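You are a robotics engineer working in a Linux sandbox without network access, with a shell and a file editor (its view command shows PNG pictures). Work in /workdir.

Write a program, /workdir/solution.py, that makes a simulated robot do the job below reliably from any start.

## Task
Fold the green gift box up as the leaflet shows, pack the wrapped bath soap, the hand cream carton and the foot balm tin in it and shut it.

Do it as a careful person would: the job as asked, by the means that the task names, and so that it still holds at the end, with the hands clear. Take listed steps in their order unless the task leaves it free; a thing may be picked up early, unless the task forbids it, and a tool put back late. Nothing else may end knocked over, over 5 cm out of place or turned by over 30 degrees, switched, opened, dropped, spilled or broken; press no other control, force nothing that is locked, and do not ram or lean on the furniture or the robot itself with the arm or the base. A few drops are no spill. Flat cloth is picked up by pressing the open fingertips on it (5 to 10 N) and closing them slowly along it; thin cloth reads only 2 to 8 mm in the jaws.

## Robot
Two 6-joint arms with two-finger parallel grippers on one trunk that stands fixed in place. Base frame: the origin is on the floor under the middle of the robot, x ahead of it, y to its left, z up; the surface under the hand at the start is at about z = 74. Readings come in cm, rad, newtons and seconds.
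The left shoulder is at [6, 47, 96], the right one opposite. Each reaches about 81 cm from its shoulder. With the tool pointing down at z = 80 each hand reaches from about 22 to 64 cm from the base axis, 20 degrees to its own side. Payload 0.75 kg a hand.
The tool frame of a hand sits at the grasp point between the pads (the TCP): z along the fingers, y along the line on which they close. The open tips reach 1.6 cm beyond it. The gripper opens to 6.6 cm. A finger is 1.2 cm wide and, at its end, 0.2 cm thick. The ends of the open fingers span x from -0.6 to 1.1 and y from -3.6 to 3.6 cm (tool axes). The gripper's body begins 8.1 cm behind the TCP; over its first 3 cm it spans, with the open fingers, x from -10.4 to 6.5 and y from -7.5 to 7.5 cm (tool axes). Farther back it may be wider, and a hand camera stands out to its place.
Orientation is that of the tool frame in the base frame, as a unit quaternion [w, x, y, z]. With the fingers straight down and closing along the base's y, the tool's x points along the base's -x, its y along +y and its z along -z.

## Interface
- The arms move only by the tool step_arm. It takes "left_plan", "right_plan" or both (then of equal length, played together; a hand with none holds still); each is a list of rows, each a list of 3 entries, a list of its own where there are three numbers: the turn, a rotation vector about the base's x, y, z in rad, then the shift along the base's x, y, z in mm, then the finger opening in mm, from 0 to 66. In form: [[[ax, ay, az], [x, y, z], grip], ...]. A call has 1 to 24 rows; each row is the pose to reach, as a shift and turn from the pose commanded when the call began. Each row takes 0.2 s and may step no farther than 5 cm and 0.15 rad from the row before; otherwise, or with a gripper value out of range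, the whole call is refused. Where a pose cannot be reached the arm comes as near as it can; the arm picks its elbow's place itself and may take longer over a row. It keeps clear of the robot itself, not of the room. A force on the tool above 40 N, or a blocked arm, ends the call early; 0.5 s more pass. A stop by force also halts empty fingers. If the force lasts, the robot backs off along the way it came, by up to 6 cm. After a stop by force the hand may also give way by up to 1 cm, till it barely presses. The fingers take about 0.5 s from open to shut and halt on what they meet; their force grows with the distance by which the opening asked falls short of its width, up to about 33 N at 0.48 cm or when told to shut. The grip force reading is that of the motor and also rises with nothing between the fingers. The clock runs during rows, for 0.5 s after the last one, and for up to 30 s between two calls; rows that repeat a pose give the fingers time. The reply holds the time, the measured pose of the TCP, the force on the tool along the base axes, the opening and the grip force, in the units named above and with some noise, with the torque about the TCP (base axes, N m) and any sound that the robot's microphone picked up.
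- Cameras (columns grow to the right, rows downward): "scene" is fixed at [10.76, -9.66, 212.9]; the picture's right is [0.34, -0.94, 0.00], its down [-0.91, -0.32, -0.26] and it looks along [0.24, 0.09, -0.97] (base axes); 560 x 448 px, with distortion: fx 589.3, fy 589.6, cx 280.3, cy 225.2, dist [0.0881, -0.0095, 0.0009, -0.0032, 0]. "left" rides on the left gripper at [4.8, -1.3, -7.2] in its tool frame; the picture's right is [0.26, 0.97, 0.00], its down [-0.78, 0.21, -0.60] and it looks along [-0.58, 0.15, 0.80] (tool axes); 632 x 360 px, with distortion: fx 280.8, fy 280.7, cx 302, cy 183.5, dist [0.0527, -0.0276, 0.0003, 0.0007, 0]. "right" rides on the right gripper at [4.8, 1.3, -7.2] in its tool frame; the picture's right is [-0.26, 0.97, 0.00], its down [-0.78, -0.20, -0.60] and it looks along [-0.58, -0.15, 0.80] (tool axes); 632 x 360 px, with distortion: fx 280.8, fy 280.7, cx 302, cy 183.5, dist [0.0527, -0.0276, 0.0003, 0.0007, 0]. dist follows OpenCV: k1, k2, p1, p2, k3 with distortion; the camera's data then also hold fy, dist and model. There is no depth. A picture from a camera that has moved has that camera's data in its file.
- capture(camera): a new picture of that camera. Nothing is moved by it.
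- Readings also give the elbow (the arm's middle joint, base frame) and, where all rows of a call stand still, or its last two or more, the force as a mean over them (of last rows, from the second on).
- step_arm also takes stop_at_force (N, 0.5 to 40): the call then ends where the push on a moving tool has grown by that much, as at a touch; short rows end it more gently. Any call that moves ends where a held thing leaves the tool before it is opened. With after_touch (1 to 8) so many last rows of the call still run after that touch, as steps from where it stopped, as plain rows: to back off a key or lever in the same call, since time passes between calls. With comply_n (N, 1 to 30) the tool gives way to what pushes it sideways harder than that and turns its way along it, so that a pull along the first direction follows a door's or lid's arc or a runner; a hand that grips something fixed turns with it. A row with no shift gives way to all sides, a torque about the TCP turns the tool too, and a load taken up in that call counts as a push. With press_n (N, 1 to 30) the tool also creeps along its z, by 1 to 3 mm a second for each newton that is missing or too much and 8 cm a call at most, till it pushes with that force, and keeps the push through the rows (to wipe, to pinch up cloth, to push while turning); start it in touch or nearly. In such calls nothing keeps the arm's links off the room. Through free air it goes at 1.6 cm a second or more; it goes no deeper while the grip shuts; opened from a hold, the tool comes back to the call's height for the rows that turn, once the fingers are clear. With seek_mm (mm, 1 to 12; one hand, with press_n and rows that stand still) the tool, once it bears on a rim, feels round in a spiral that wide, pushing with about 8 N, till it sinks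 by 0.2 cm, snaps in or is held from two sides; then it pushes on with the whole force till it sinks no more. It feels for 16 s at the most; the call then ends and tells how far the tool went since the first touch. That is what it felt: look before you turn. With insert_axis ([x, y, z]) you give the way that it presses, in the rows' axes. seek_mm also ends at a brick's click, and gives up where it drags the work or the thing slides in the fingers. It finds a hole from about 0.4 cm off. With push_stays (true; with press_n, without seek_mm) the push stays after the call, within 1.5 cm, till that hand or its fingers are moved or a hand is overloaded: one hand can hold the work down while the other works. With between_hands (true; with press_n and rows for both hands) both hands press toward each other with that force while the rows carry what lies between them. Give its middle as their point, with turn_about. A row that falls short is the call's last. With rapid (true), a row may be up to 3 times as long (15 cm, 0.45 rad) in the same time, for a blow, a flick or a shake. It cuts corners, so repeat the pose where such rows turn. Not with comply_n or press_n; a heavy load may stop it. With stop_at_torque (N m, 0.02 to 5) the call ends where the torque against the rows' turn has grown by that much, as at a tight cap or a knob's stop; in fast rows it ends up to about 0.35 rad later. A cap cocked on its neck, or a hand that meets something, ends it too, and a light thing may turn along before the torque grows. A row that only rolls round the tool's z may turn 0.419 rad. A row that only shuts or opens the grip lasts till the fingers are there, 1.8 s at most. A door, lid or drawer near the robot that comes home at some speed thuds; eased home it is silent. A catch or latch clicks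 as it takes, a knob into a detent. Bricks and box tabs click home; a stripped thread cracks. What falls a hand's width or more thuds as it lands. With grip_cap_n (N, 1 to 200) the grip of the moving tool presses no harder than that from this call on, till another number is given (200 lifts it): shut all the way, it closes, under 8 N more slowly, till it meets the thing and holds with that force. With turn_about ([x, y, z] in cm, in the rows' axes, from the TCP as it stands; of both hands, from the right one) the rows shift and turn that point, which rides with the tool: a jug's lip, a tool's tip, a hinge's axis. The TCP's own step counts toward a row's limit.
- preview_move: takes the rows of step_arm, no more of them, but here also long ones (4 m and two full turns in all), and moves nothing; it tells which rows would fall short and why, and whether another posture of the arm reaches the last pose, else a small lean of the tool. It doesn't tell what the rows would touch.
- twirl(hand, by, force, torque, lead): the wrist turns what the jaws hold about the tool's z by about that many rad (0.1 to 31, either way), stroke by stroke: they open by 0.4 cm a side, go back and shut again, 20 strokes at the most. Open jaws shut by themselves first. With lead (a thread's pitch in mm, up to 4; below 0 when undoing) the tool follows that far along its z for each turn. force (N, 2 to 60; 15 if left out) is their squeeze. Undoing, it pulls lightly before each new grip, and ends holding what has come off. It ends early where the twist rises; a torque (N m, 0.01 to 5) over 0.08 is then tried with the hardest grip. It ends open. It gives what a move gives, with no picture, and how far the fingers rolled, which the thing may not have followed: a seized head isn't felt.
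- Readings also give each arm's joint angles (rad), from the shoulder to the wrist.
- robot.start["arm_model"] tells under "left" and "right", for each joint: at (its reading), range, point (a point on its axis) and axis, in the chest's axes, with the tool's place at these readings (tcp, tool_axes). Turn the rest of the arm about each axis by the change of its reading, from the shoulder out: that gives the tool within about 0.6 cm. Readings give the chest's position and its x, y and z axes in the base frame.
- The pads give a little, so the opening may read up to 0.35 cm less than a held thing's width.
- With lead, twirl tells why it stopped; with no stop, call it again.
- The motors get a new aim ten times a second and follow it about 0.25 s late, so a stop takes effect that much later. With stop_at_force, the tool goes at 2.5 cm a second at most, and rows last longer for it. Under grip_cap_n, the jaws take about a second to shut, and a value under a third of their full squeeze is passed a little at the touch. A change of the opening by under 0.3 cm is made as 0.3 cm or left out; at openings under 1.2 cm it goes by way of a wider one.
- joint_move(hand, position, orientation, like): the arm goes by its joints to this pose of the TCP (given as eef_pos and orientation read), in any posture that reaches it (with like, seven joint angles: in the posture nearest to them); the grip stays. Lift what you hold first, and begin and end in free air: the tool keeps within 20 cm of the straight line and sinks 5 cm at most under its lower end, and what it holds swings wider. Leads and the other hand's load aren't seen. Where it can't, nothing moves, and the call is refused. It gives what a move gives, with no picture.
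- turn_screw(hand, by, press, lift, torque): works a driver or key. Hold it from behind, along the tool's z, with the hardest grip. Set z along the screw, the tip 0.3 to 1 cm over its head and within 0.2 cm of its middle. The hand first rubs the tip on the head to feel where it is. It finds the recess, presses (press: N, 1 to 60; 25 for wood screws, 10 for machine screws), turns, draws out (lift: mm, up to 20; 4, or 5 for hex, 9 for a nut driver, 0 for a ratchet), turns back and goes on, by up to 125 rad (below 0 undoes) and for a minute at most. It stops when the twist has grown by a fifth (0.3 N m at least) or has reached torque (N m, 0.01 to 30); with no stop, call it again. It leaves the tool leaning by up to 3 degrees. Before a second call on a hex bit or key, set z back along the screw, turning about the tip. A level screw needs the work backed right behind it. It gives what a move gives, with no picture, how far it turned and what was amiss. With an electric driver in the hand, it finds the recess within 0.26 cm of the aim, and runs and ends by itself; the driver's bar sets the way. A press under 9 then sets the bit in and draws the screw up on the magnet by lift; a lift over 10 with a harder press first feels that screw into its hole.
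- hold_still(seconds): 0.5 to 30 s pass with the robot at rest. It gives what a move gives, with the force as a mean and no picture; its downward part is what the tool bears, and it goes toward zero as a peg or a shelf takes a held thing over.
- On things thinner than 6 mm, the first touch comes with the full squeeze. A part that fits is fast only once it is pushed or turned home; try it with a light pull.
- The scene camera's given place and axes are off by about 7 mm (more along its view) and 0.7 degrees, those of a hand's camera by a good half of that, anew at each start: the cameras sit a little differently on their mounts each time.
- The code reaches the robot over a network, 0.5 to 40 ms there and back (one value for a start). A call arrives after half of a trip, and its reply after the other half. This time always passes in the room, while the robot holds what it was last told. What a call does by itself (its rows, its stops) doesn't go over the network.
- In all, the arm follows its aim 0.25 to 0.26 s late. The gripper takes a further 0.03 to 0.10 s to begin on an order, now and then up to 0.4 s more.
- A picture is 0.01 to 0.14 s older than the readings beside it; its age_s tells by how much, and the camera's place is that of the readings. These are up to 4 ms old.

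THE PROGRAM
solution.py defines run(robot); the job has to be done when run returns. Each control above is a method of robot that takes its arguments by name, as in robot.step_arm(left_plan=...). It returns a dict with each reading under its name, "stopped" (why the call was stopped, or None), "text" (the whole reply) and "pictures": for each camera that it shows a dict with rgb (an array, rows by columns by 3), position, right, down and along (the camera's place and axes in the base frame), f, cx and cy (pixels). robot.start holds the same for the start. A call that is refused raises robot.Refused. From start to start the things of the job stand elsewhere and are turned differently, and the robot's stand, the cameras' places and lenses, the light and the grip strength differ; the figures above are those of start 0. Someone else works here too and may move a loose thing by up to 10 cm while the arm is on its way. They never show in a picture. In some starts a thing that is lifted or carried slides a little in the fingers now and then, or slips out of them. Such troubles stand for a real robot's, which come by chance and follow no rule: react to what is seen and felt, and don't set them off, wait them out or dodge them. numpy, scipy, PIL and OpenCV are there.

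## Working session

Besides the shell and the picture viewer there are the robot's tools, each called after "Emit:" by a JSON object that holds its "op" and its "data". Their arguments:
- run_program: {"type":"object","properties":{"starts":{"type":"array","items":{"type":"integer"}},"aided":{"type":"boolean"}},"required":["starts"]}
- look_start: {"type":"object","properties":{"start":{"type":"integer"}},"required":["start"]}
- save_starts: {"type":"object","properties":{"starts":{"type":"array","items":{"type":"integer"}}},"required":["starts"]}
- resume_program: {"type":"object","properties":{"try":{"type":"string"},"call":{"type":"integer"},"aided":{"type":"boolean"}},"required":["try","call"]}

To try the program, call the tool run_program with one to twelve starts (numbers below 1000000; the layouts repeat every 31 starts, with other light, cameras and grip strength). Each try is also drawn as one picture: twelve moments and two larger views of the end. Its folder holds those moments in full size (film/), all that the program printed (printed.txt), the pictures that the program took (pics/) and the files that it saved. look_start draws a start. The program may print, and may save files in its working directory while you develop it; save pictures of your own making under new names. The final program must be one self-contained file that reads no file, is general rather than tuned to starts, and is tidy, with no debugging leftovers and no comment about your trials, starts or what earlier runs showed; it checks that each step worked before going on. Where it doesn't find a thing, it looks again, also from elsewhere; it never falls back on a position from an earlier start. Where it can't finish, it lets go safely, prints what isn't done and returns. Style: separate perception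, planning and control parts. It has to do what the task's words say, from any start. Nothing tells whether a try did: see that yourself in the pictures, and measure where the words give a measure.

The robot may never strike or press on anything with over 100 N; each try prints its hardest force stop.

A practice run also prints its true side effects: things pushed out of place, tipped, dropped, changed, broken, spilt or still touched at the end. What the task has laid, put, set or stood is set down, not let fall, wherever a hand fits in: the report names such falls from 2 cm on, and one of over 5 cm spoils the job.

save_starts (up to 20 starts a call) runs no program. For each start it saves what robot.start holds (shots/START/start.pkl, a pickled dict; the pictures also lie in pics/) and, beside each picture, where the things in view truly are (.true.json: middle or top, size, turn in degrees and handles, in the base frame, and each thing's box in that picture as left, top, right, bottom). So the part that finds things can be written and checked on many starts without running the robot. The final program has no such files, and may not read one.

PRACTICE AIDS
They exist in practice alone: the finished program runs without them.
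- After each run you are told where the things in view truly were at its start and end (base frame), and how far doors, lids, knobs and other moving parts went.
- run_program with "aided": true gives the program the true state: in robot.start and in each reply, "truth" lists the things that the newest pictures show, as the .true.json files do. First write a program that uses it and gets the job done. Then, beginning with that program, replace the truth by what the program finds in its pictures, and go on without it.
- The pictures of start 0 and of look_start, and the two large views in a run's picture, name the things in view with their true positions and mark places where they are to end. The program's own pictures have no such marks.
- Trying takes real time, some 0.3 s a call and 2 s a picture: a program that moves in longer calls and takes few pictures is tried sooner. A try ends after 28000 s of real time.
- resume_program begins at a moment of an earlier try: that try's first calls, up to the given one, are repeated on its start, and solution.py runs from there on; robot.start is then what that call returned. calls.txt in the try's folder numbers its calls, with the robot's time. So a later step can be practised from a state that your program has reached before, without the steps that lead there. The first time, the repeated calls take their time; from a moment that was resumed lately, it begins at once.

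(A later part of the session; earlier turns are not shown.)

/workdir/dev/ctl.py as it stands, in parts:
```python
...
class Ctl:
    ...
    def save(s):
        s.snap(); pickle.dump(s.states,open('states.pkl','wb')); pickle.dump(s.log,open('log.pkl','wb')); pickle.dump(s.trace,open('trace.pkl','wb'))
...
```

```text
truly, parts that move: green gift box back wall turns from 90 (shut) to 0 (open) degrees: -0 at the start, -1.7 to 62.6 on the way, 20.9 at the end; green gift box left back ear turns from 90 (shut) to 0 (open) degrees: 0 at the start, -16.6 to 156.3 on the way, 87.5 at the end; green gift box left side turns from 90 (shut) to 0 (open) degrees: 0 at the start, 0 to 142.3 on the way, 89.2 at the end; green gift box left front ear turns from 90 (shut) to 0 (open) degrees: -0 at the start, -16.6 to 159.9 on the way, 89.6 at the end; green gift box lid turns from 90 (shut) to 0 (open) degrees: 0 at the start, -1.1 to 8.9 on the way, -1.1 at the end; green gift box right back ear turns from 90 (shut) to 0 (open) degrees: 0 at the start, -16.4 to 160.2 on the way, 87.6 at the end; green gift box left lid wing turns from 90 (shut) to 0 (open) degrees: 0 at the start, 0 to 157.2 on the way, 89.6 at the end; green gift box right side turns from 90 (shut) to 0 (open) degrees: 0 at the start, 0 to 142.4 on the way, 89.2 at the end
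2 Trying again: a move was stopped: stopped in row 1 (left hand): the held thing left the tool; the commanded po
9 Trying again: a move was stopped: stopped in row 7 (left hand): the force on the tool passed its limit at 40 N
9 Trying again: the right lid wing does not stay up.
15 FAILED Trouble('the tin could not be moved')
#1046 [1779s] bw=21 fw=90 iw=89 lbe=88 lfe=90 llw=90 ls=89 lf=75 rbe=88 rfe=90 rlw=91 rs=89 wt=90

start 396: the program ran to its end; ended at 1214 s after 648 calls; force stops 1, the hardest at 40 N; side effects: none; picture: runs/139_start396/film.png
truly, at the start (base frame, cm): green gift box middle [28.2, 14.6, 74.1], turned 21.0 degrees; wrapped bath soap middle [23.6, -19.4, 75.1], turned 116.0 degrees; green gift box inside top [28.1, 14.7, 74.3], turned 21.0 degrees; hand cream carton middle [46.5, -8.8, 75.1], turned -148.0 degrees; foot balm tin middle [39.4, -22.5, 75.1], turned 111.0 degrees; green gift box front wall middle [32.3, 4.0, 74.1], turned to -0.0 degrees (shut 90.0, open 0.0); green gift box right side middle [39.7, 19.1, 74.1], turned to 0.0 degrees (shut 90.0, open 0.0); green gift box right front ear middle [43.7, 8.6, 74.1], turned to -0.0 degrees (shut 90.0, open 0.0); green gift box wall top middle [33.4, 1.2, 74.1], turned to -0.0 degrees (shut 90.0, open 0.0); green gift box inner wall middle [34.4, -1.5, 74.1], turned to -0.0 degrees (shut 90.0, open 0.0); green gift box back wall middle [24.1, 25.1, 74.1], turned to -0.0 degrees (shut 90.0, open 0.0); green gift box left side middle [16.7, 10.1, 74.1], turned to 0.0 degrees (shut 90.0, open 0.0); green gift box right back ear middle [35.6, 29.5, 74.1], turned to 0.0 degrees (shut 90.0, open 0.0); green gift box left front ear middle [20.8, -0.4, 74.1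], turned to -0.0 degrees (shut 90.0, open 0.0); green gift box lid middle [20.2, 35.2, 74.1], turned to -0.0 degrees (shut 90.0, open 0.0); green gift box right lid wing middle [30.5, 39.6, 74.1], turned to 0.0 degrees (shut 90.0, open 0.0)
truly, at the end (base frame, cm): green gift box middle [42.5, 2.0, 74.1], turned 9.0 degrees; wrapped bath soap middle [23.6, -19.4, 75.1], turned 116.0 degrees; green gift box inside top [42.5, 2.2, 74.3], turned 9.0 degrees; hand cream carton middle [37.6, -44.1, 75.1], turned 1.0 degrees; foot balm tin middle [55.7, -38.1, 75.1], turned 89.0 degrees; green gift box lid flap middle [37.9, 30.2, 84.4], turned to 73.0 degrees (shut 90.0, open 0.0); green gift box wall top middle [43.9, -6.2, 79.5], turned to 87.5 degrees (shut 90.0, open 0.0); green gift box front wall middle [44.0, -6.5, 76.8], turned to 89.5 degrees (shut 90.0, open 0.0); green gift box inner wall middle [43.8, -5.8, 76.9], turned to 91.7 degrees (shut 90.0, open 0.0); green gift box left side middle [33.0, 0.5, 76.8], turned to 89.1 degrees (shut 90.0, open 0.0); green gift box left lid wing middle [30.2, 21.0, 81.2], turned to 91.2 degrees (shut 90.0, open 0.0); green gift box lid middle [39.1, 22.9, 79.2], turned to -0.6 degrees (shut 90.0, open 0.0); green gift box right lid wing middle [48.3, 24.0, 81.2], turned to 90.3 degrees (shut 90.0, open 0.0); green gift box right front ear middle [50.6, -5.1, 76.8], turned to 89.6 degrees (shut 90.0, open 0.0); leaflet middle [62.1, 31.0, 87.3], turned -79.0 degrees; green gift box left back ear middle [34.5, 9.2, 76.8], turned to 88.3 degrees (shut 90.0, open 0.0)
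truly, parts that move: green gift box front wall turns from 90 (shut) to 0 (open) degrees: -0 at the start, -0.1 to 90.5 on the way, 89.5 at the end; green gift box right side turns from 90 (shut) to 0 (open) degrees: 0 at the start, 0 to 140.8 on the way, 89.1 at the end; green gift box right front ear turns from 90 (shut) to 0 (open) degrees: -0 at the start, -12.7 to 161.6 on the way, 89.6 at the end; green gift box wall top turns from 90 (shut) to 0 (open) degrees: -0 at the start, -0.1 to 96.2 on the way, 87.5 at the end; green gift box inner wall turns from 90 (shut) to 0 (open) degrees: -0 at the start, -0.1 to 109.1 on the way, 91.7 at the end; green gift box back wall turns from 90 (shut) to 0 (open) degrees: -0 at the start, -0.9 to 62.5 on the way, 22.4 at the end; green gift box left side turns from 90 (shut) to 0 (open) degrees: 0 at the start, 0 to 147 on the way, 89.1 at the end; green gift box right back ear turns from 90 (shut) to 0 (open) degrees: 0 at the start, -12.7 to 158.3 on the way, 87.5 at the end
10 Trying again: a move was stopped: stopped in row 1 (left hand): the force on the tool passed its limit at 40 N
13 FAILED Trouble('the soap could not be moved')
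#648 [1121s] bw=22 fw=90 iw=92 lbe=88 lfe=90 llw=91 ls=89 lf=73 rbe=88 rfe=90 rlw=90 rs=89 wt=88

start 397: the program ran to its end; ended at 192 s after 113 calls; force stops 0; side effects: none; picture: runs/139_start397/film.png
truly, at the start (base frame, cm): green gift box middle [34.4, 21.1, 74.1], turned 48.0 degrees; wrapped bath soap middle [43.8, -4.2, 75.1], turned -27.0 degrees; green gift box inside top [34.2, 21.3, 74.3], turned 48.0 degrees; hand cream carton middle [55.9, -20.6, 75.1], turned 92.0 degrees; foot balm tin middle [53.4, 2.3, 75.1], turned -116.0 degrees; leaflet middle [66.1, 36.0, 87.3], turned -53.0 degrees; green gift box right side middle [42.6, 30.3, 74.1], turned to 0.0 degrees (shut 90.0, open 0.0); green gift box right front ear middle [51.0, 22.7, 74.1], turned to -0.0 degrees (shut 90.0, open 0.0); green gift box right back ear middle [34.3, 37.8, 74.1], turned to 0.0 degrees (shut 90.0, open 0.0); green gift box left front ear middle [34.5, 4.5, 74.1], turned to -0.0 degrees (shut 90.0, open 0.0); green gift box front wall middle [42.8, 13.5, 74.1], turned to -0.0 degrees (shut 90.0, open 0.0); green gift box wall top middle [45.0, 11.5, 74.1], turned to -0.0 degrees (shut 90.0, open 0.0); green gift box back wall middle [26.0, 28.7, 74.1], turned to -0.0 degrees (shut 90.0, open 0.0); green gift box inner wall middle [47.2, 9.6, 74.1], turned to -0.0 degrees (shut 90.0, open 0.0); green gift box right lid wing middle [25.3, 44.6, 74.1], turned to 0.0 degrees (shut 90.0, open 0.0); green gift box left side middle [26.1, 12.0, 74.1], turned to 0.0 degrees (shut 90.0, open 0.0)
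truly, at the end (base frame, cm): green gift box middle [34.4, 21.1, 74.1], turned 48.0 degrees; wrapped bath soap middle [43.8, -4.2, 75.1], turned -27.0 degrees; green gift box inside top [34.2, 21.3, 74.3], turned 48.0 degrees; hand cream carton middle [55.9, -20.6, 75.1], turned 92.0 degrees; foot balm tin middle [53.4, 2.3, 75.1], turned -116.0 degrees; green gift box right back ear middle [34.3, 37.8, 74.1], turned to 0.0 degrees (shut 90.0, open 0.0); green gift box right lid wing middle [25.3, 44.6, 74.1], turned to 0.0 degrees (shut 90.0, open 0.0); green gift box back wall middle [26.0, 28.7, 74.1], turned to -0.0 degrees (shut 90.0, open 0.0); green gift box right side middle [42.6, 30.3, 74.1], turned to 0.0 degrees (shut 90.0, open 0.0); green gift box lid middle [18.0, 36.0, 74.1], turned to 0.0 degrees (shut 90.0, open 0.0); green gift box lid flap middle [10.3, 42.9, 74.1], turned to 0.0 degrees (shut 90.0, open 0.0); green gift box right front ear middle [51.0, 22.7, 74.1], turned to -0.0 degrees (shut 90.0, open 0.0); green gift box left lid wing middle [10.2, 27.9, 74.1], turned to 0.0 degrees (shut 90.0, open 0.0); leaflet middle [66.1, 36.0, 87.3], turned -53.0 degrees; green gift box left back ear middle [17.8, 19.6, 74.1], turned to 0.0 degrees (shut 90.0, open 0.0); green gift box front wall middle [42.8, 13.5, 74.1], turned to -0.0 degrees (shut 90.0, open 0.0)
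truly, parts that move: green gift box right side turns from 90 (shut) to 0 (open) degrees: 0 at the start, 0 to 0 on the way, 0 at the end; green gift box right front ear turns from 90 (shut) to 0 (open) degrees: -0 at the start, -0 to -0 on the way, -0 at the end; green gift box right back ear turns from 90 (shut) to 0 (open) degrees: 0 at the start, 0 to 0 on the way, 0 at the end; green gift box left front ear turns from 90 (shut) to 0 (open) degrees: -0 at the start, -0 to -0 on the way, -0 at the end; green gift box front wall turns from 90 (shut) to 0 (open) degrees: -0 at the start, -0 to -0 on the way, -0 at the end; green gift box wall top turns from 90 (shut) to 0 (open) degrees: -0 at the start, -0 to -0 on the way, -0 at the end; green gift box back wall turns from 90 (shut) to 0 (open) degrees: -0 at the start, -0 to -0 on the way, -0 at the end; green gift box inner wall turns from 90 (shut) to 0 (open) degrees: -0 at the start, -0 to -0 on the way, -0 at the end
1 Trying again: the right hand has no clear way.
1 Trying again: the right hand has no clear way.
1 Trying again: the right hand has no clear way.
1 Trying again: the right hand has no clear way.
1 Trying again: the right hand has no clear way.
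1 Trying again: the right hand has no clear way.
1 Trying again: the right hand has no clear way.
1 FAILED Setback('the right hand has no clear way')
#113 [187s]

start 398: the program ran to its end; ended at 1358 s after 749 calls; force stops 1, the hardest at 40 N; side effects: none; picture: runs/139_start398/film.png
truly, at the start (base frame, cm): green gift box middle [43.5, 16.5, 74.1], turned 0.0 degrees; wrapped bath soap middle [48.9, -17.0, 75.1], turned -152.0 degrees; green gift box inside top [43.5, 16.7, 74.3], turned 0.0 degrees; hand cream carton middle [34.9, -32.4, 75.1], turned 73.0 degrees; foot balm tin middle [38.2, -21.6, 75.1], turned 2.0 degrees; green gift box left side middle [31.2, 16.6, 74.1], turned to 0.0 degrees (shut 90.0, open 0.0); green gift box left front ear middle [31.2, 5.3, 74.1], turned to -0.0 degrees (shut 90.0, open 0.0); green gift box left back ear middle [31.3, 27.8, 74.1], turned to 0.0 degrees (shut 90.0, open 0.0); green gift box front wall middle [43.5, 5.2, 74.1], turned to -0.0 degrees (shut 90.0, open 0.0); green gift box wall top middle [43.4, 2.2, 74.1], turned to -0.0 degrees (shut 90.0, open 0.0); green gift box back wall middle [43.6, 27.8, 74.1], turned to -0.0 degrees (shut 90.0, open 0.0); green gift box inner wall middle [43.4, -0.8, 74.1], turned to -0.0 degrees (shut 90.0, open 0.0); green gift box right side middle [55.9, 16.4, 74.1], turned to 0.0 degrees (shut 90.0, open 0.0); green gift box right front ear middle [55.8, 5.1, 74.1], turned to -0.0 degrees (shut 90.0, open 0.0); green gift box left lid wing middle [32.5, 39.1, 74.1], turned to 0.0 degrees (shut 90.0, open 0.0); green gift box lid middle [43.7, 38.6, 74.1], turned to 0.0 degrees (shut 90.0, open 0.0)
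truly, at the end (base frame, cm): green gift box middle [36.8, 0.8, 74.1], turned -7.0 degrees; wrapped bath soap middle [39.0, -2.4, 75.4], turned -97.0 degrees; foot balm tin middle [39.6, 5.5, 75.4], turned -131.0 degrees; green gift box wall top middle [35.8, -7.5, 79.5], turned to 86.5 degrees (shut 90.0, open 0.0); green gift box back wall middle [37.9, 9.5, 76.8], turned to 87.6 degrees (shut 90.0, open 0.0); green gift box front wall middle [35.8, -7.8, 76.8], turned to 89.5 degrees (shut 90.0, open 0.0); green gift box inner wall middle [35.8, -7.1, 76.9], turned to 92.7 degrees (shut 90.0, open 0.0); green gift box right front ear middle [42.5, -8.3, 76.8], turned to 89.6 degrees (shut 90.0, open 0.0); green gift box lid flap middle [35.9, -6.7, 77.1], turned to 86.9 degrees (shut 90.0, open 0.0); green gift box right back ear middle [44.6, 8.2, 76.8], turned to 89.5 degrees (shut 90.0, open 0.0)
truly, parts that move: green gift box left side turns from 90 (shut) to 0 (open) degrees: 0 at the start, 0 to 148.6 on the way, 89.6 at the end; green gift box left front ear turns from 90 (shut) to 0 (open) degrees: -0 at the start, -32.6 to 160.1 on the way, 89.6 at the end; green gift box left back ear turns from 90 (shut) to 0 (open) degrees: 0 at the start, -32.6 to 160 on the way, 89.5 at the end; green gift box front wall turns from 90 (shut) to 0 (open) degrees: -0 at the start, -0.1 to 90.5 on the way, 89.5 at the end; green gift box wall top turns from 90 (shut) to 0 (open) degrees: -0 at the start, -0.1 to 96.4 on the way, 86.5 at the end; green gift box back wall turns from 90 (shut) to 0 (open) degrees: -0 at the start, -0.8 to 90.5 on the way, 87.6 at the end; green gift box inner wall turns from 90 (shut) to 0 (open) degrees: -0 at the start, -0.1 to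 109.5 on the way, 92.7 at the end; green gift box right side turns from 90 (shut) to 0 (open) degrees: 0 at the start, 0 to 144.8 on the way, 89.6 at the end
3 Trying again: a move was stopped: stopped in row 1 (left hand): the held thing left the tool; the commanded po
10 Trying again: a move was stopped: stopped in row 14 (left hand): the force on the tool passed its limit at 40 
#749 [1308s] bw=88 fw=90 iw=93 lbe=90 lfe=90 llw=89 ls=90 l=93 lf=87 rbe=90 rfe=90 rlw=89 rs=90 wt=86
```

```bash
cd /workdir && cat dev/lg.sh; echo ---- 397; head -30 runs/139_start397/log.txt | cut -c1-200; echo ---- 396; bash dev/lg.sh 139 396 13 | cut -c1-220; echo ---- 395; bash dev/lg.sh 139 395 13 | cut -c1-220
```

```text
#!/bin/bash
# lg.sh RUN START from to
d=$(ls -d /workdir/runs/$(printf %03d $1)_*start$2)
awk -v a="== $3 " -v b="== ${4:-99} " 'index($0,a)==1{p=1} index($0,b)==1{p=0} p' $d/log.txt | grep -v "${5:- goods }" | sed -e 's/ trim\[[^]]*\][0-9.]*//g' -e 's/ *\[ */[/g' -e 's/  */ /g' -e 's/(the readings are.*//' -e 's/the force on the tool passed its limit/force/' | cut -c1-150
---- 397
== 0 #0 find the box [0s] 
== 1 #0 measure the box and the goods [1s] 
  #1 calibrate  [  23.2   30.5 -131.3] e[ -11.2    9.4 -179.2]  w0.056
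Trying again: the right hand has no clear way.
  #16 calibrate  [  23.3   30.6 -131.7] e[ -11.1    9.5 -179.5]  w0.057
Trying again: the right hand has no clear way.
  #30 calibrate  [  23.2   30.5 -131.3] e[ -11.2    9.4 -179.1]  w0.056
Trying again: the right hand has no clear way.
  #44 calibrate  [  23.2   30.5 -131.4] e[ -11.2    9.4 -179.2]  w0.057
Trying again: the right hand has no clear way.
  #58 calibrate  [  23.3   30.6 -131.8] e[ -11.1    9.5 -179.6]  w0.056
Trying again: the right hand has no clear way.
  #72 calibrate  [  23.2   30.5 -131.5] e[ -11.2    9.4 -179.4]  w0.057
Trying again: the right hand has no clear way.
  #86 calibrate  [  23.3   30.6 -131.6] e[ -11.1    9.5 -179.5]  w0.057
Trying again: the right hand has no clear way.
  #100 calibrate  [  23.3   30.6 -131.5] e[ -11.1    9.5 -179.4]  w0.056
FAILED Setback('the right hand has no clear way')
travel err [0.2 0.3 0.4] [ 0.  0. -0.]
#113 [187s] 
---- 396
== 13 #629 pack the soap[1106s] bw=22 fw=90 iw=92 lbe=88 lfe=90 llw=91 ls=89 lf=73 rbe=88 rfe=90 rlw=90 rs=89 wt=88
FAILED Trouble('the soap could not be moved')
travel err[0.3 0.5 0.6][-0. 0.1 -0.1]
#648[1121s] bw=22 fw=90 iw=92 lbe=88 lfe=90 llw=91 ls=89 lf=73 rbe=88 rfe=90 rlw=90 rs=89 wt=88
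---- 395
== 13 #887 pack the soap[1647s] bw=21 fw=90 iw=89 lbe=88 lfe=90 llw=90 ls=89 lf=75 rbe=88 rfe=90 rlw=91 rs=89 wt=90
 #901 put r[41.3 7.9 -0.3] e[-1.5 1.6 1.8] w0.000
== 14 #912 pack the carton[1668s] bw=21 fw=90 iw=89 lbe=88 lfe=90 llw=90 ls=89 lf=75 rbe=88 rfe=90 rlw=91 rs=89 wt=90
 #914 pack[41.3 7.8 -0.3] e[-1.5 1.5 1.7] w0.000
 #927 put r[41.3 7.9 -0.4] e[-1.5 1.6 1.7] w0.001
== 15 #940 pack the tin[1689s] bw=21 fw=90 iw=89 lbe=88 lfe=90 llw=90 ls=89 lf=75 rbe=88 rfe=90 rlw=91 rs=89 wt=90
 #942 pack[41.3 7.8 -0.4] e[-1.5 1.5 1.7] w0.000
FAILED Trouble('the tin could not be moved')
travel err[0.4 0.6 0.7][-0.1 0.1 -0.2]
#1046[1779s] bw=21 fw=90 iw=89 lbe=88 lfe=90 llw=90 ls=89 lf=75 rbe=88 rfe=90 rlw=91 rs=89 wt=90
```

```bash
cd /workdir && sed -n '/^class Transfer/,$p' src/d_plan.py
```

```text
class Transfer:
    """Takes a good across its width and sets it down as `target`, on the table or in a box.

    Into a box it is lowered a little too far back and then brought forward, so that it lands on nothing.
    """

    def __init__(self, good, target, box, hand, sign, slant):
        self.good, self.target, self.box, self.hand, self.style = good, target, box, hand, (hand, sign, slant)
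        self.pick, self.place = (
            Way(g.at(0.6 * sin(slant), 0, z + 0.6 + 0.3 * abs(sin(slant))),
                tool_axes(lean(g.R[:, 0], slant), sign * g.R[:, 1]), min(10 * good.width + spare, 66), None, TIPS)
            for g, z, spare in ((good, 0, 20), (target, CARD if box else 0, 10)))
        self.entry = self.place.shifted(1.1 * box.R[:, 1] if box else ZERO)
        self.lookout, self.review = (way.shifted(way.R @ (2.5, 0, -9 - 0.07 * slant))._replace(gap=66)
                                     for way in (self.pick, self.place))
        self.load, self.bulk = ((points - self.pick.tcp()) @ self.pick.R
                                for points in (good.ring(GOOD_HEIGHT / 2, 0.8), good.bulk()))

    def again(self, good, target):
        """The same style for slightly different poses."""
        def like(new, old):
            return new.moved((*new.pose[:2], old.pose[2] + wrap(new.pose[2] - old.pose[2], 180)))

        good = good.moved((*good.pose[:2], self.good.pose[2])) if good.name == 'tin' else like(good, self.good)
        return Transfer(good, like(target, self.target), self.box, *self.style)


GRID = np.stack(np.meshgrid(np.arange(26, 58, 1.5), np.arange(-16, 32, 2.)), -1).reshape(-1, 2)
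HANDY, MIDDLE = np.array([[44., -28., TABLE], [40., -15., TABLE]])
PACKING = {'soap': (2.6, -2.9), 'carton': (-3.8, -0.4), 'tin': (2.1, 4.8)}
PARKING = {hand: Way(np.array([33., -42 * MIRROR[hand], 101]), DOWN, 66) for hand in HANDS}


def packed_places(box, name):
    return [Good(name, *box.at(*PACKING[name])[:2], box.pose[2] + by) for by in (90, 270)]


class Room:
    """What is known to stand on the table, and the choices that follow from it."""
    ENOUGH, PLENTY = 0.8, 2.5

    def __init__(self):
        self.table = self.leaflet = self.box = None
        self.goods, self.offsets, self.cramped = {}, dict.fromkeys(HANDS, np.zeros(6)), []

    def ease(self, hand, p, R, gap, push=8):
        """How many cm poses keep from the robot's body, the leaflet and, pressing down, the joints' ends."""
        q = inverse(hand, p, R) - self.offsets[hand] + SAG + push * SAG_PER_NEWTON
        joints = 25 * np.minimum(q - JOINT_LOW, JOINT_HIGH - q).min(-1)
        stretch = (UPPER_ARM + FOREARM) * (np.cos(0.075) - np.cos((q[..., 2] - ELBOW_OFFSET) / 2))
        middles, radii = arm_balls(hand, p, R, gap)
        free = np.minimum(np.maximum(middles[..., 0] - STAND_FRONT, middles[..., 2] - STAND_TOP),
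                          self.leaflet.distance(middles)) - radii
        return np.min([joints, 1.5 * stretch, free.min(-1), norm((p - SHOULDER[hand]) * FLAT) - 17], axis=0)

    def rate(self, plan, poses=None):
        """A plan's least ease; with poses, that of a plan made at the origin, at each of them."""
        p, R, gap = stacked(plan.keys)
        tips, lifted = np.array([key.p for key in plan.keys]), plan.lifted
        if poses is not None:
            (p, tips, lifted), R = (placed(x, poses) for x in (p, tips, lifted)), turn(UP, poses[:, 2])[:, None] @ R
        support = np.where(tips[..., 2] < TABLE + 1, self.table.inside(tips) + 0.5, np.inf)
        least = np.minimum(self.ease(plan.hand, p, R, gap, plan.PUSH), support).min(-1)
        least = np.min([least, lifted[..., 0].min(-1) - STAND_FRONT + 1, wrist_ease(inverse(plan.hand, p, R))], axis=0)
        return np.minimum(least, plan.trust * np.minimum(least, 2 * self.PLENTY))

    def best(self, plans, beside=None):
        """The easiest plan, if any will do; `beside` is a plan of the other hand to keep off."""
        def score(plan):
            room = min(self.rate(plan), self.PLENTY)
            if beside and room > 0:
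                room = min(room, apart(plan.balls(), beside.balls()).min() - 2)
            return room + plan.liking if room > 0 else -np.inf

        plan = max(plans, key=score, default=None)
        return plan if plan and score(plan) > -np.inf else None

    def rate_work(self, work, poses):
        """For each pose of the box, the ease of a piece of work: a list of plans' kinds."""
        rating = np.full(len(poses), self.PLENTY)
        for kind, *given in work:
            best = np.full(len(poses), -9.)
            for plan in kind.options(Box(), *given):
                unsure = (best < rating) & (rating > -1)
                if unsure.any():
                    best[unsure] = np.maximum(best[unsure], self.rate(plan, poses[unsure]))
            rating = np.minimum(rating, best)
        return rating

    def footing(self, poses):
        """How well the box would lie on the table, and clear of the leaflet and, unless flat, the stand."""
        stand = STAND_FRONT if max(self.box.angles['left side'], self.box.angles['right side']) > 30 else 0
        cloud = placed(Box(angles=self.box.angles).cloud()[::2], poses)
        middle = placed(np.array([(x, y, TABLE) for x in (-6, 6) for y in (-8, 22)]), poses)
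        return np.min([self.leaflet.distance(cloud).min(1), cloud[..., 0].min(1) - stand,
                       self.table.inside(middle).min(1)], axis=0)

    def roomy(self, poses):
        """Whether poses of the box are away from those in which it was found cramped."""
        return np.all([norm(poses - pose) > 4 for pose in self.cramped] + [np.ones(poses.shape[:-1])], axis=0)

    def stations(self, works, may_turn):
        """Poses of the box for the first work and as many of the next as can be, the best first."""
        yaws = np.arange(-60., 61, 10) if may_turn else self.box.pose[2:]
        poses = np.array([(*spot, yaw) for spot in GRID for yaw in yaws])
        rating = np.minimum(self.footing(poses), self.PLENTY) * self.roomy(poses)
        poses, rating, worth = poses[rating > 0.5], rating[rating > 0.5], np.zeros((rating > 0.5).sum())
        good = np.ones(len(poses), bool)
        for i, work in enumerate(works):
            better = np.minimum(rating[good], self.rate_work(work, poses[good]))
            keep = better > (self.ENOUGH + 0.7 if i else min(self.ENOUGH + 0.7, better.max(initial=0) - 0.3))
            good[good] = keep
            rating[good], worth[good] = better[keep], i + 1
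            if not good.any():
                break
        change = norm(poses[:, :2] - self.box.pose[:2]) + 0.2 * np.abs(poses[:, 2] - self.box.pose[2])
        score = 0.6 * worth + rating - 0.025 * change
        return [poses[i] for i in np.argsort(-score) if worth[i] and rating[i] > 0][:60]

    def haul(self, target):
        """A hold on the box and the poses, on the way to `target`, through which it can take it."""
        poses, box = np.linspace(self.box.pose, target, 13), Box(angles=self.box.angles)
        footing = self.footing(poses)
        if footing.min() < min(footing[0] - 0.3, 0.5):
            return None, poses[:1]
        sides = [side for side in ('left side', 'right side') if box.angles[side] > 70]
        plans = [plan for side in sides for plan in Carry.options(box, side)] or Drag.options(box)
        best = (0, None, 1)
        for plan in plans:
            ease = np.minimum.accumulate(np.minimum(self.rate(plan, poses), self.PLENTY))
            count = (ease > 0.3).sum()
            score = count + ease[count - 1] + plan.liking
            if count > 3 and score > best[0] and plan.spares_box():
                best = (score, plan.again(self.box), count)
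        return best[1], poses[:best[2]]

    def first_haul(self, targets):
        """The haul to the best target that one hold reaches, or else as far as one gets."""
        hauls = []
        for rank, target in enumerate(targets):
            plan, poses = self.haul(target)
            if plan and np.allclose(poses[-1], target) and (rank < 20 or not hauls):
                return plan, poses
            hauls += [(plan, poses)] if plan else []
        if not hauls:
            raise Trouble('the box cannot be brought within reach')
        return hauls[0]

    def cloud(self, without=None):
        return np.vstack([self.box.cloud()] + [good.cloud() for name, good in self.goods.items() if name != without])

    def transfer(self, good, targets, into_box=False):
        """The best way to bring a good to one of the targets, or None."""
        def turned(thing):
            turns = range(0, 360, 15) if thing.name == 'tin' else (0, 180)
            return [thing.moved(thing.pose + (0, 0, by)) for by in turns]

        cloud, best, box = self.cloud(good.name), (-np.inf, None), self.box if into_box else None

        def room(hand, *ways):
            p, R, gap = stacked(ways)
            ease = self.ease(hand, p, R, gap).min()
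            if ease < 0.7:
                return -np.inf
            middles, radii = arm_balls(hand, p[0], R[0], ways[0].gap)
            free = min(clear_of((middles, radii), cloud) + 0.6, (middles[6:, 2] - radii[6:]).min() - TABLE - 0.5)
            return min(ease, self.PLENTY) + 2 * min(free, 1) if free > 0 else -np.inf

        for hand, slant in itertools.product(HANDS, (0, 12, 24, 34, 44)):
            for sign in (1, -1):
                picks = [(room(hand, t.pick, t.lookout), t.good)
                         for t in (Transfer(g, g, box, hand, sign, slant) for g in turned(good))]
                first, held = max(picks, key=lambda pair: pair[0])
                for target in targets if first > -np.inf else ():
                    plan = Transfer(held, target, box, hand, sign, slant)
                    score = min(first, room(hand, plan.place, plan.entry, plan.entry.shifted(9 * UP))) - 0.03 * slant
                    best = max(best, (score - 0.5 * (hand == 'left'), plan), key=lambda pair: pair[0])
        return best[1]

    def pull(self, good):
        """A hand and two waypoints for its shut fingers that slide a good by its top to a handier place."""
        cloud, top, best = self.cloud(good.name), good.at(0, 0, GOOD_HEIGHT + 0.3), (-np.inf, None)
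        shifts = [9 * turn(UP, heading) @ X for heading in range(0, 360, 20)]
        shifts = [shift for shift in shifts if self.table.inside(top + shift) > 6
                  and cKDTree(cloud).query(good.cloud() + np.linspace(shift / 3, shift, 4)[:, None])[0].min() > 2]
        for shift in sorted(shifts, key=lambda shift: norm(top + shift - HANDY))[:3]:
            for hand, heading, tilt, roll in itertools.product(HANDS, range(0, 360, 30), (0, 20, 40), (0, 90, 180, 270)):
                towards = turn(UP, heading) @ X
                R = tool_axes(lean(towards, tilt), np.cross(UP, towards)) @ turn(UP, roll)
                ways = [Way(top + by, R, 0, None, TIPS) for by in (ZERO, shift, 8 * UP, shift + 8 * UP)]
                p, R, gap = stacked(ways)
                ease = min(self.ease(hand, p, R, gap).min(), clear_of(arm_balls(hand, p, R, gap), cloud).min())
                score = min(ease, self.PLENTY) - 0.01 * tilt - 0.3 * norm(top + shift - HANDY)
                if ease > 0.3 and score > best[0]:
                    best = (score, (hand, *ways[:2]))
        if best[1] is None:
            raise Trouble(f'the {good.name} is out of reach')
        return best[1]

    def waiting_places(self, good, keep_off):
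        """The handiest poses for a good to wait in, clear of some balls; there may be none."""
        poses = np.array(list(itertools.product(range(26, 72, 2), range(-56, 12, 2), range(0, 180, 45))), float)
        poses = poses[(self.table.inside(poses) > 4) & (norm(poses[:, :2] - SHOULDER['right'][:2]) < 68)]
        rings, cloud = placed(Good(good.name, 0, 0, 0).cloud()[::2], poses), self.cloud(good.name)
        middles = np.vstack([cloud] + [middles.reshape(-1, 3) for middles, _ in keep_off])
        radii = np.concatenate([np.ones(len(cloud))] + [np.resize(r, m.size // 3) for m, r in keep_off])
        distances, nearest = cKDTree(middles).query(rings, 8)
        free = np.min([(distances - radii[nearest]).min((1, 2)) - 2.6, self.table.inside(rings).min(1) - 1.6,
                       self.leaflet.distance(rings).min(1) - 6], axis=0)
        score = np.minimum(free, 2.5) - 0.03 * norm(poses[:, :2] - (42, -38))
        best = [np.flatnonzero((poses[:, 2] == yaw) & (free > 0)) for yaw in range(0, 180, 45)]
        best = [i for among in best for i in among[np.argsort(-score[among])[:4]] if score[i] > score.max() - 1.5]
        return [Good(good.name, *poses[i] + (0, 0, by)) for i in best for by in (0, 180)]

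    def route(self, hand, start, end, other, load=None):
        """Waypoints, joined in the joints, that keep clear of all that is known, and by how much.

        `other` are the other arm's balls and `load` the points of a held good in tool axes.
        """
        cloud, gap = self.cloud(), max(start.gap, end.gap)

        def clearance(ways):
            p, R, _ = stacked(ways)
            middles, radii = arm_balls(hand, p, R, gap)
            free = [self.ease(hand, p, R, gap) + 1, clear_of((middles, radii), cloud),
                    apart((middles, radii), other) - 1.5, (middles[..., 2] - radii).min(-1) - TABLE]
            if load is not None:
                free.append(clear_of((p[:, None] + load @ np.swapaxes(R, 1, 2), GOOD_HEIGHT / 2), cloud))
            return np.min(free, axis=0)

        def raised(way, z, pulled=0.):
            inward = (np.array([33., way.tcp()[1], 0]) - way.tcp()) * FLAT * pulled
            return Way(way.tcp() + UP * max(z - way.tcp()[2], 0) + inward, way.R, gap)

        wanted = np.minimum(clearance([start, end._replace(gap=gap)]) - 0.4, 1.5)
        best = (-np.inf, None)
        for z, pulled in ((0, 0), (86, 0), (91, 0), (97, 0), (91, 0.6), (97, 1), (104, 0.6)):
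            vias = [raised(start, z, pulled), raised(end, z, pulled)] if z else []
            ways = [start, *vias, raised(end, 0)]
            samples = [Leg(hand, a, b._replace(force=ZERO), True).at(share)
                       for a, b in zip([start] + [w._replace(force=ZERO) for w in ways[1:]], ways[1:])
                       for share in np.linspace(0, 1, 12)]
            near = [norm(stacked(samples)[0] - way.tcp()) for way in (start, end)]
            needed = np.min([want + 0.15 * np.maximum(d - 2, 0) for want, d in zip(wanted, near)], axis=0)
            spare = (clearance(samples) - np.minimum(needed, 1.5)).min()
            best = max(best, (spare, vias + [end]), key=lambda pair: pair[0])
            if spare >= 0:
                break
        return best[1], best[0]


def lookouts(room, hand, target):
    """Poses from which a hand's camera sees a point, with its joints at varied angles."""
    m, towards = MIRROR[hand], (target - SHOULDER[hand]) * FLAT
    heading, ways = np.degrees(np.arctan2(towards[1], towards[0])), []
    for yaw, roll, pitch, height in ((0, 0, 10, 30), (50, -25, 0, 25), (-50, 25, 0, 25), (-80 * m, -20 * m, -10, 23),
                                     (20 * m, 20 * m, -20, 28), (-30 * m, 0, -30, 23)):
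        R = turn(UP, heading) @ turn(Y, pitch) @ turn(X, roll) @ turn(UP, yaw) @ DOWN
        sight = R @ unit([-0.33, 0, 0.94])
        ideal = target + sight * height / sight[2] - R @ MOUNTS[hand][0]
        spots = ideal + np.array(list(itertools.product(range(-24, 25, 3), range(-24, 25, 3), (0, 4))))
        ease = room.ease(hand, spots, np.broadcast_to(R, (len(spots), 3, 3)), 66)
        ways.append(Way(spots[np.argmax(10 * np.minimum(ease, 4) - norm(spots - ideal))], R, 66))
    return ways
```

```bash
cd /workdir && bash dev/lg.sh 139 396 13 99 xxxx | cut -c1-170; echo; bash dev/lg.sh 139 395 15 99 xxxx | cut -c1-170; python3 - <<'EOF'
from PIL import Image
ims=[Image.open(f'/workdir/runs/139_start{s}/film.png').crop((0,600,1280,1000)).resize((960,300)) for s in (389,395,396,397)]
W=Image.new('RGB',(960,1200))
for i,im in enumerate(ims): W.paste(im,(0,300*i))
W.save('/workdir/tmp/v.png')
EOF
```

```text
== 13 #629 pack the soap[1106s] bw=22 fw=90 iw=92 lbe=88 lfe=90 llw=91 ls=89 lf=73 rbe=88 rfe=90 rlw=90 rs=89 wt=88
 #631 goods soap[23.5 -19.1 116.4]e[-0.1 0.3 0.4] z75.1 t0
 #633 goods soap:-
 #634 goods soap[23.5 -19. 115.7]e[-0.1 0.4 -0.3] z75.1 t0
 #636 goods soap:-
 #637 goods soap[23.5 -19.1 116. ]e[-0.1 0.3 -0. ] z75.1 t0
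 #639 goods soap:-
 #640 goods soap[23.5 -19. 116.2]e[-0.1 0.4 0.2] z75.1 t0
 #642 goods soap:-
 #643 goods soap[23.5 -19.1 116. ]e[-0.1 0.3 -0. ] z75.1 t0
 #645 goods soap:-
 #646 goods soap[23.5 -19. 116.2]e[-0.1 0.4 0.2] z75.1 t0
 #648 goods soap:-
FAILED Trouble('the soap could not be moved')
travel err[0.3 0.5 0.6][-0. 0.1 -0.1]
#648[1121s] bw=22 fw=90 iw=92 lbe=88 lfe=90 llw=91 ls=89 lf=73 rbe=88 rfe=90 rlw=90 rs=89 wt=88

== 15 #940 pack the tin[1689s] bw=21 fw=90 iw=89 lbe=88 lfe=90 llw=90 ls=89 lf=75 rbe=88 rfe=90 rlw=91 rs=89 wt=90
 #942 pack[41.3 7.8 -0.4] e[-1.5 1.5 1.7] w0.000
 #943 goods tin[53.2 -32.1 131.8]e[-0.5 1.8 -0. ] z75.1 t0 soap[44.1 5. 88.2]e[-1.2 1.6 1.2] z75.4 t0 carton[37.7 7.4 90.3]e[-1.4 1.4 2.3] z75.4 t0
 #945 goods tin[53.4 -32. 26.8]e[-0.3 1.9 0. ] z75.1 t0
 #959 goods tin[42.3 -38. 164.8]e[0.2 1.4 -0. ] z75.1 t0
 #961 goods tin[41.7 -38. 60.3]e[-0.4 1.4 0. ] z75.1 t0
 #976 goods tin[41.7 -37.9 32.5]e[0.2 1.4 -0. ] z75.1 t0
 #978 goods tin[41.6 -37.8 108.1]e[0.1 1.5 0. ] z75.1 t0
 #994 goods tin[42. -38. 75.1]e[0.2 1.3 0. ] z75.1 t0
 #996 goods tin[41.8 -37.7 101.5]e[-0. 1.6 0. ] z75.1 t0
 #1012 goods tin[42.2 -37.9 75. ]e[0.3 1.4 -0. ] z75.1 t0
 #1014 goods tin[41.9 -37.7 150.3]e[0. 1.6 0. ] z75.1 t0
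 #1030 goods tin[41.9 -37.8 46.8]e[0.2 1.4 -0. ] z75.1 t0
 #1032 goods tin[41.8 -37.6 32.2]e[0.1 1.6 -0. ] z75.1 t0
 #1046 goods tin[42. -38. 35.7]e[0.1 1.4 0. ] z75.1 t0
FAILED Trouble('the tin could not be moved')
travel err[0.4 0.6 0.7][-0.1 0.1 -0.2]
#1046[1779s] bw=21 fw=90 iw=89 lbe=88 lfe=90 llw=90 ls=89 lf=75 rbe=88 rfe=90 rlw=91 rs=89 wt=90
```

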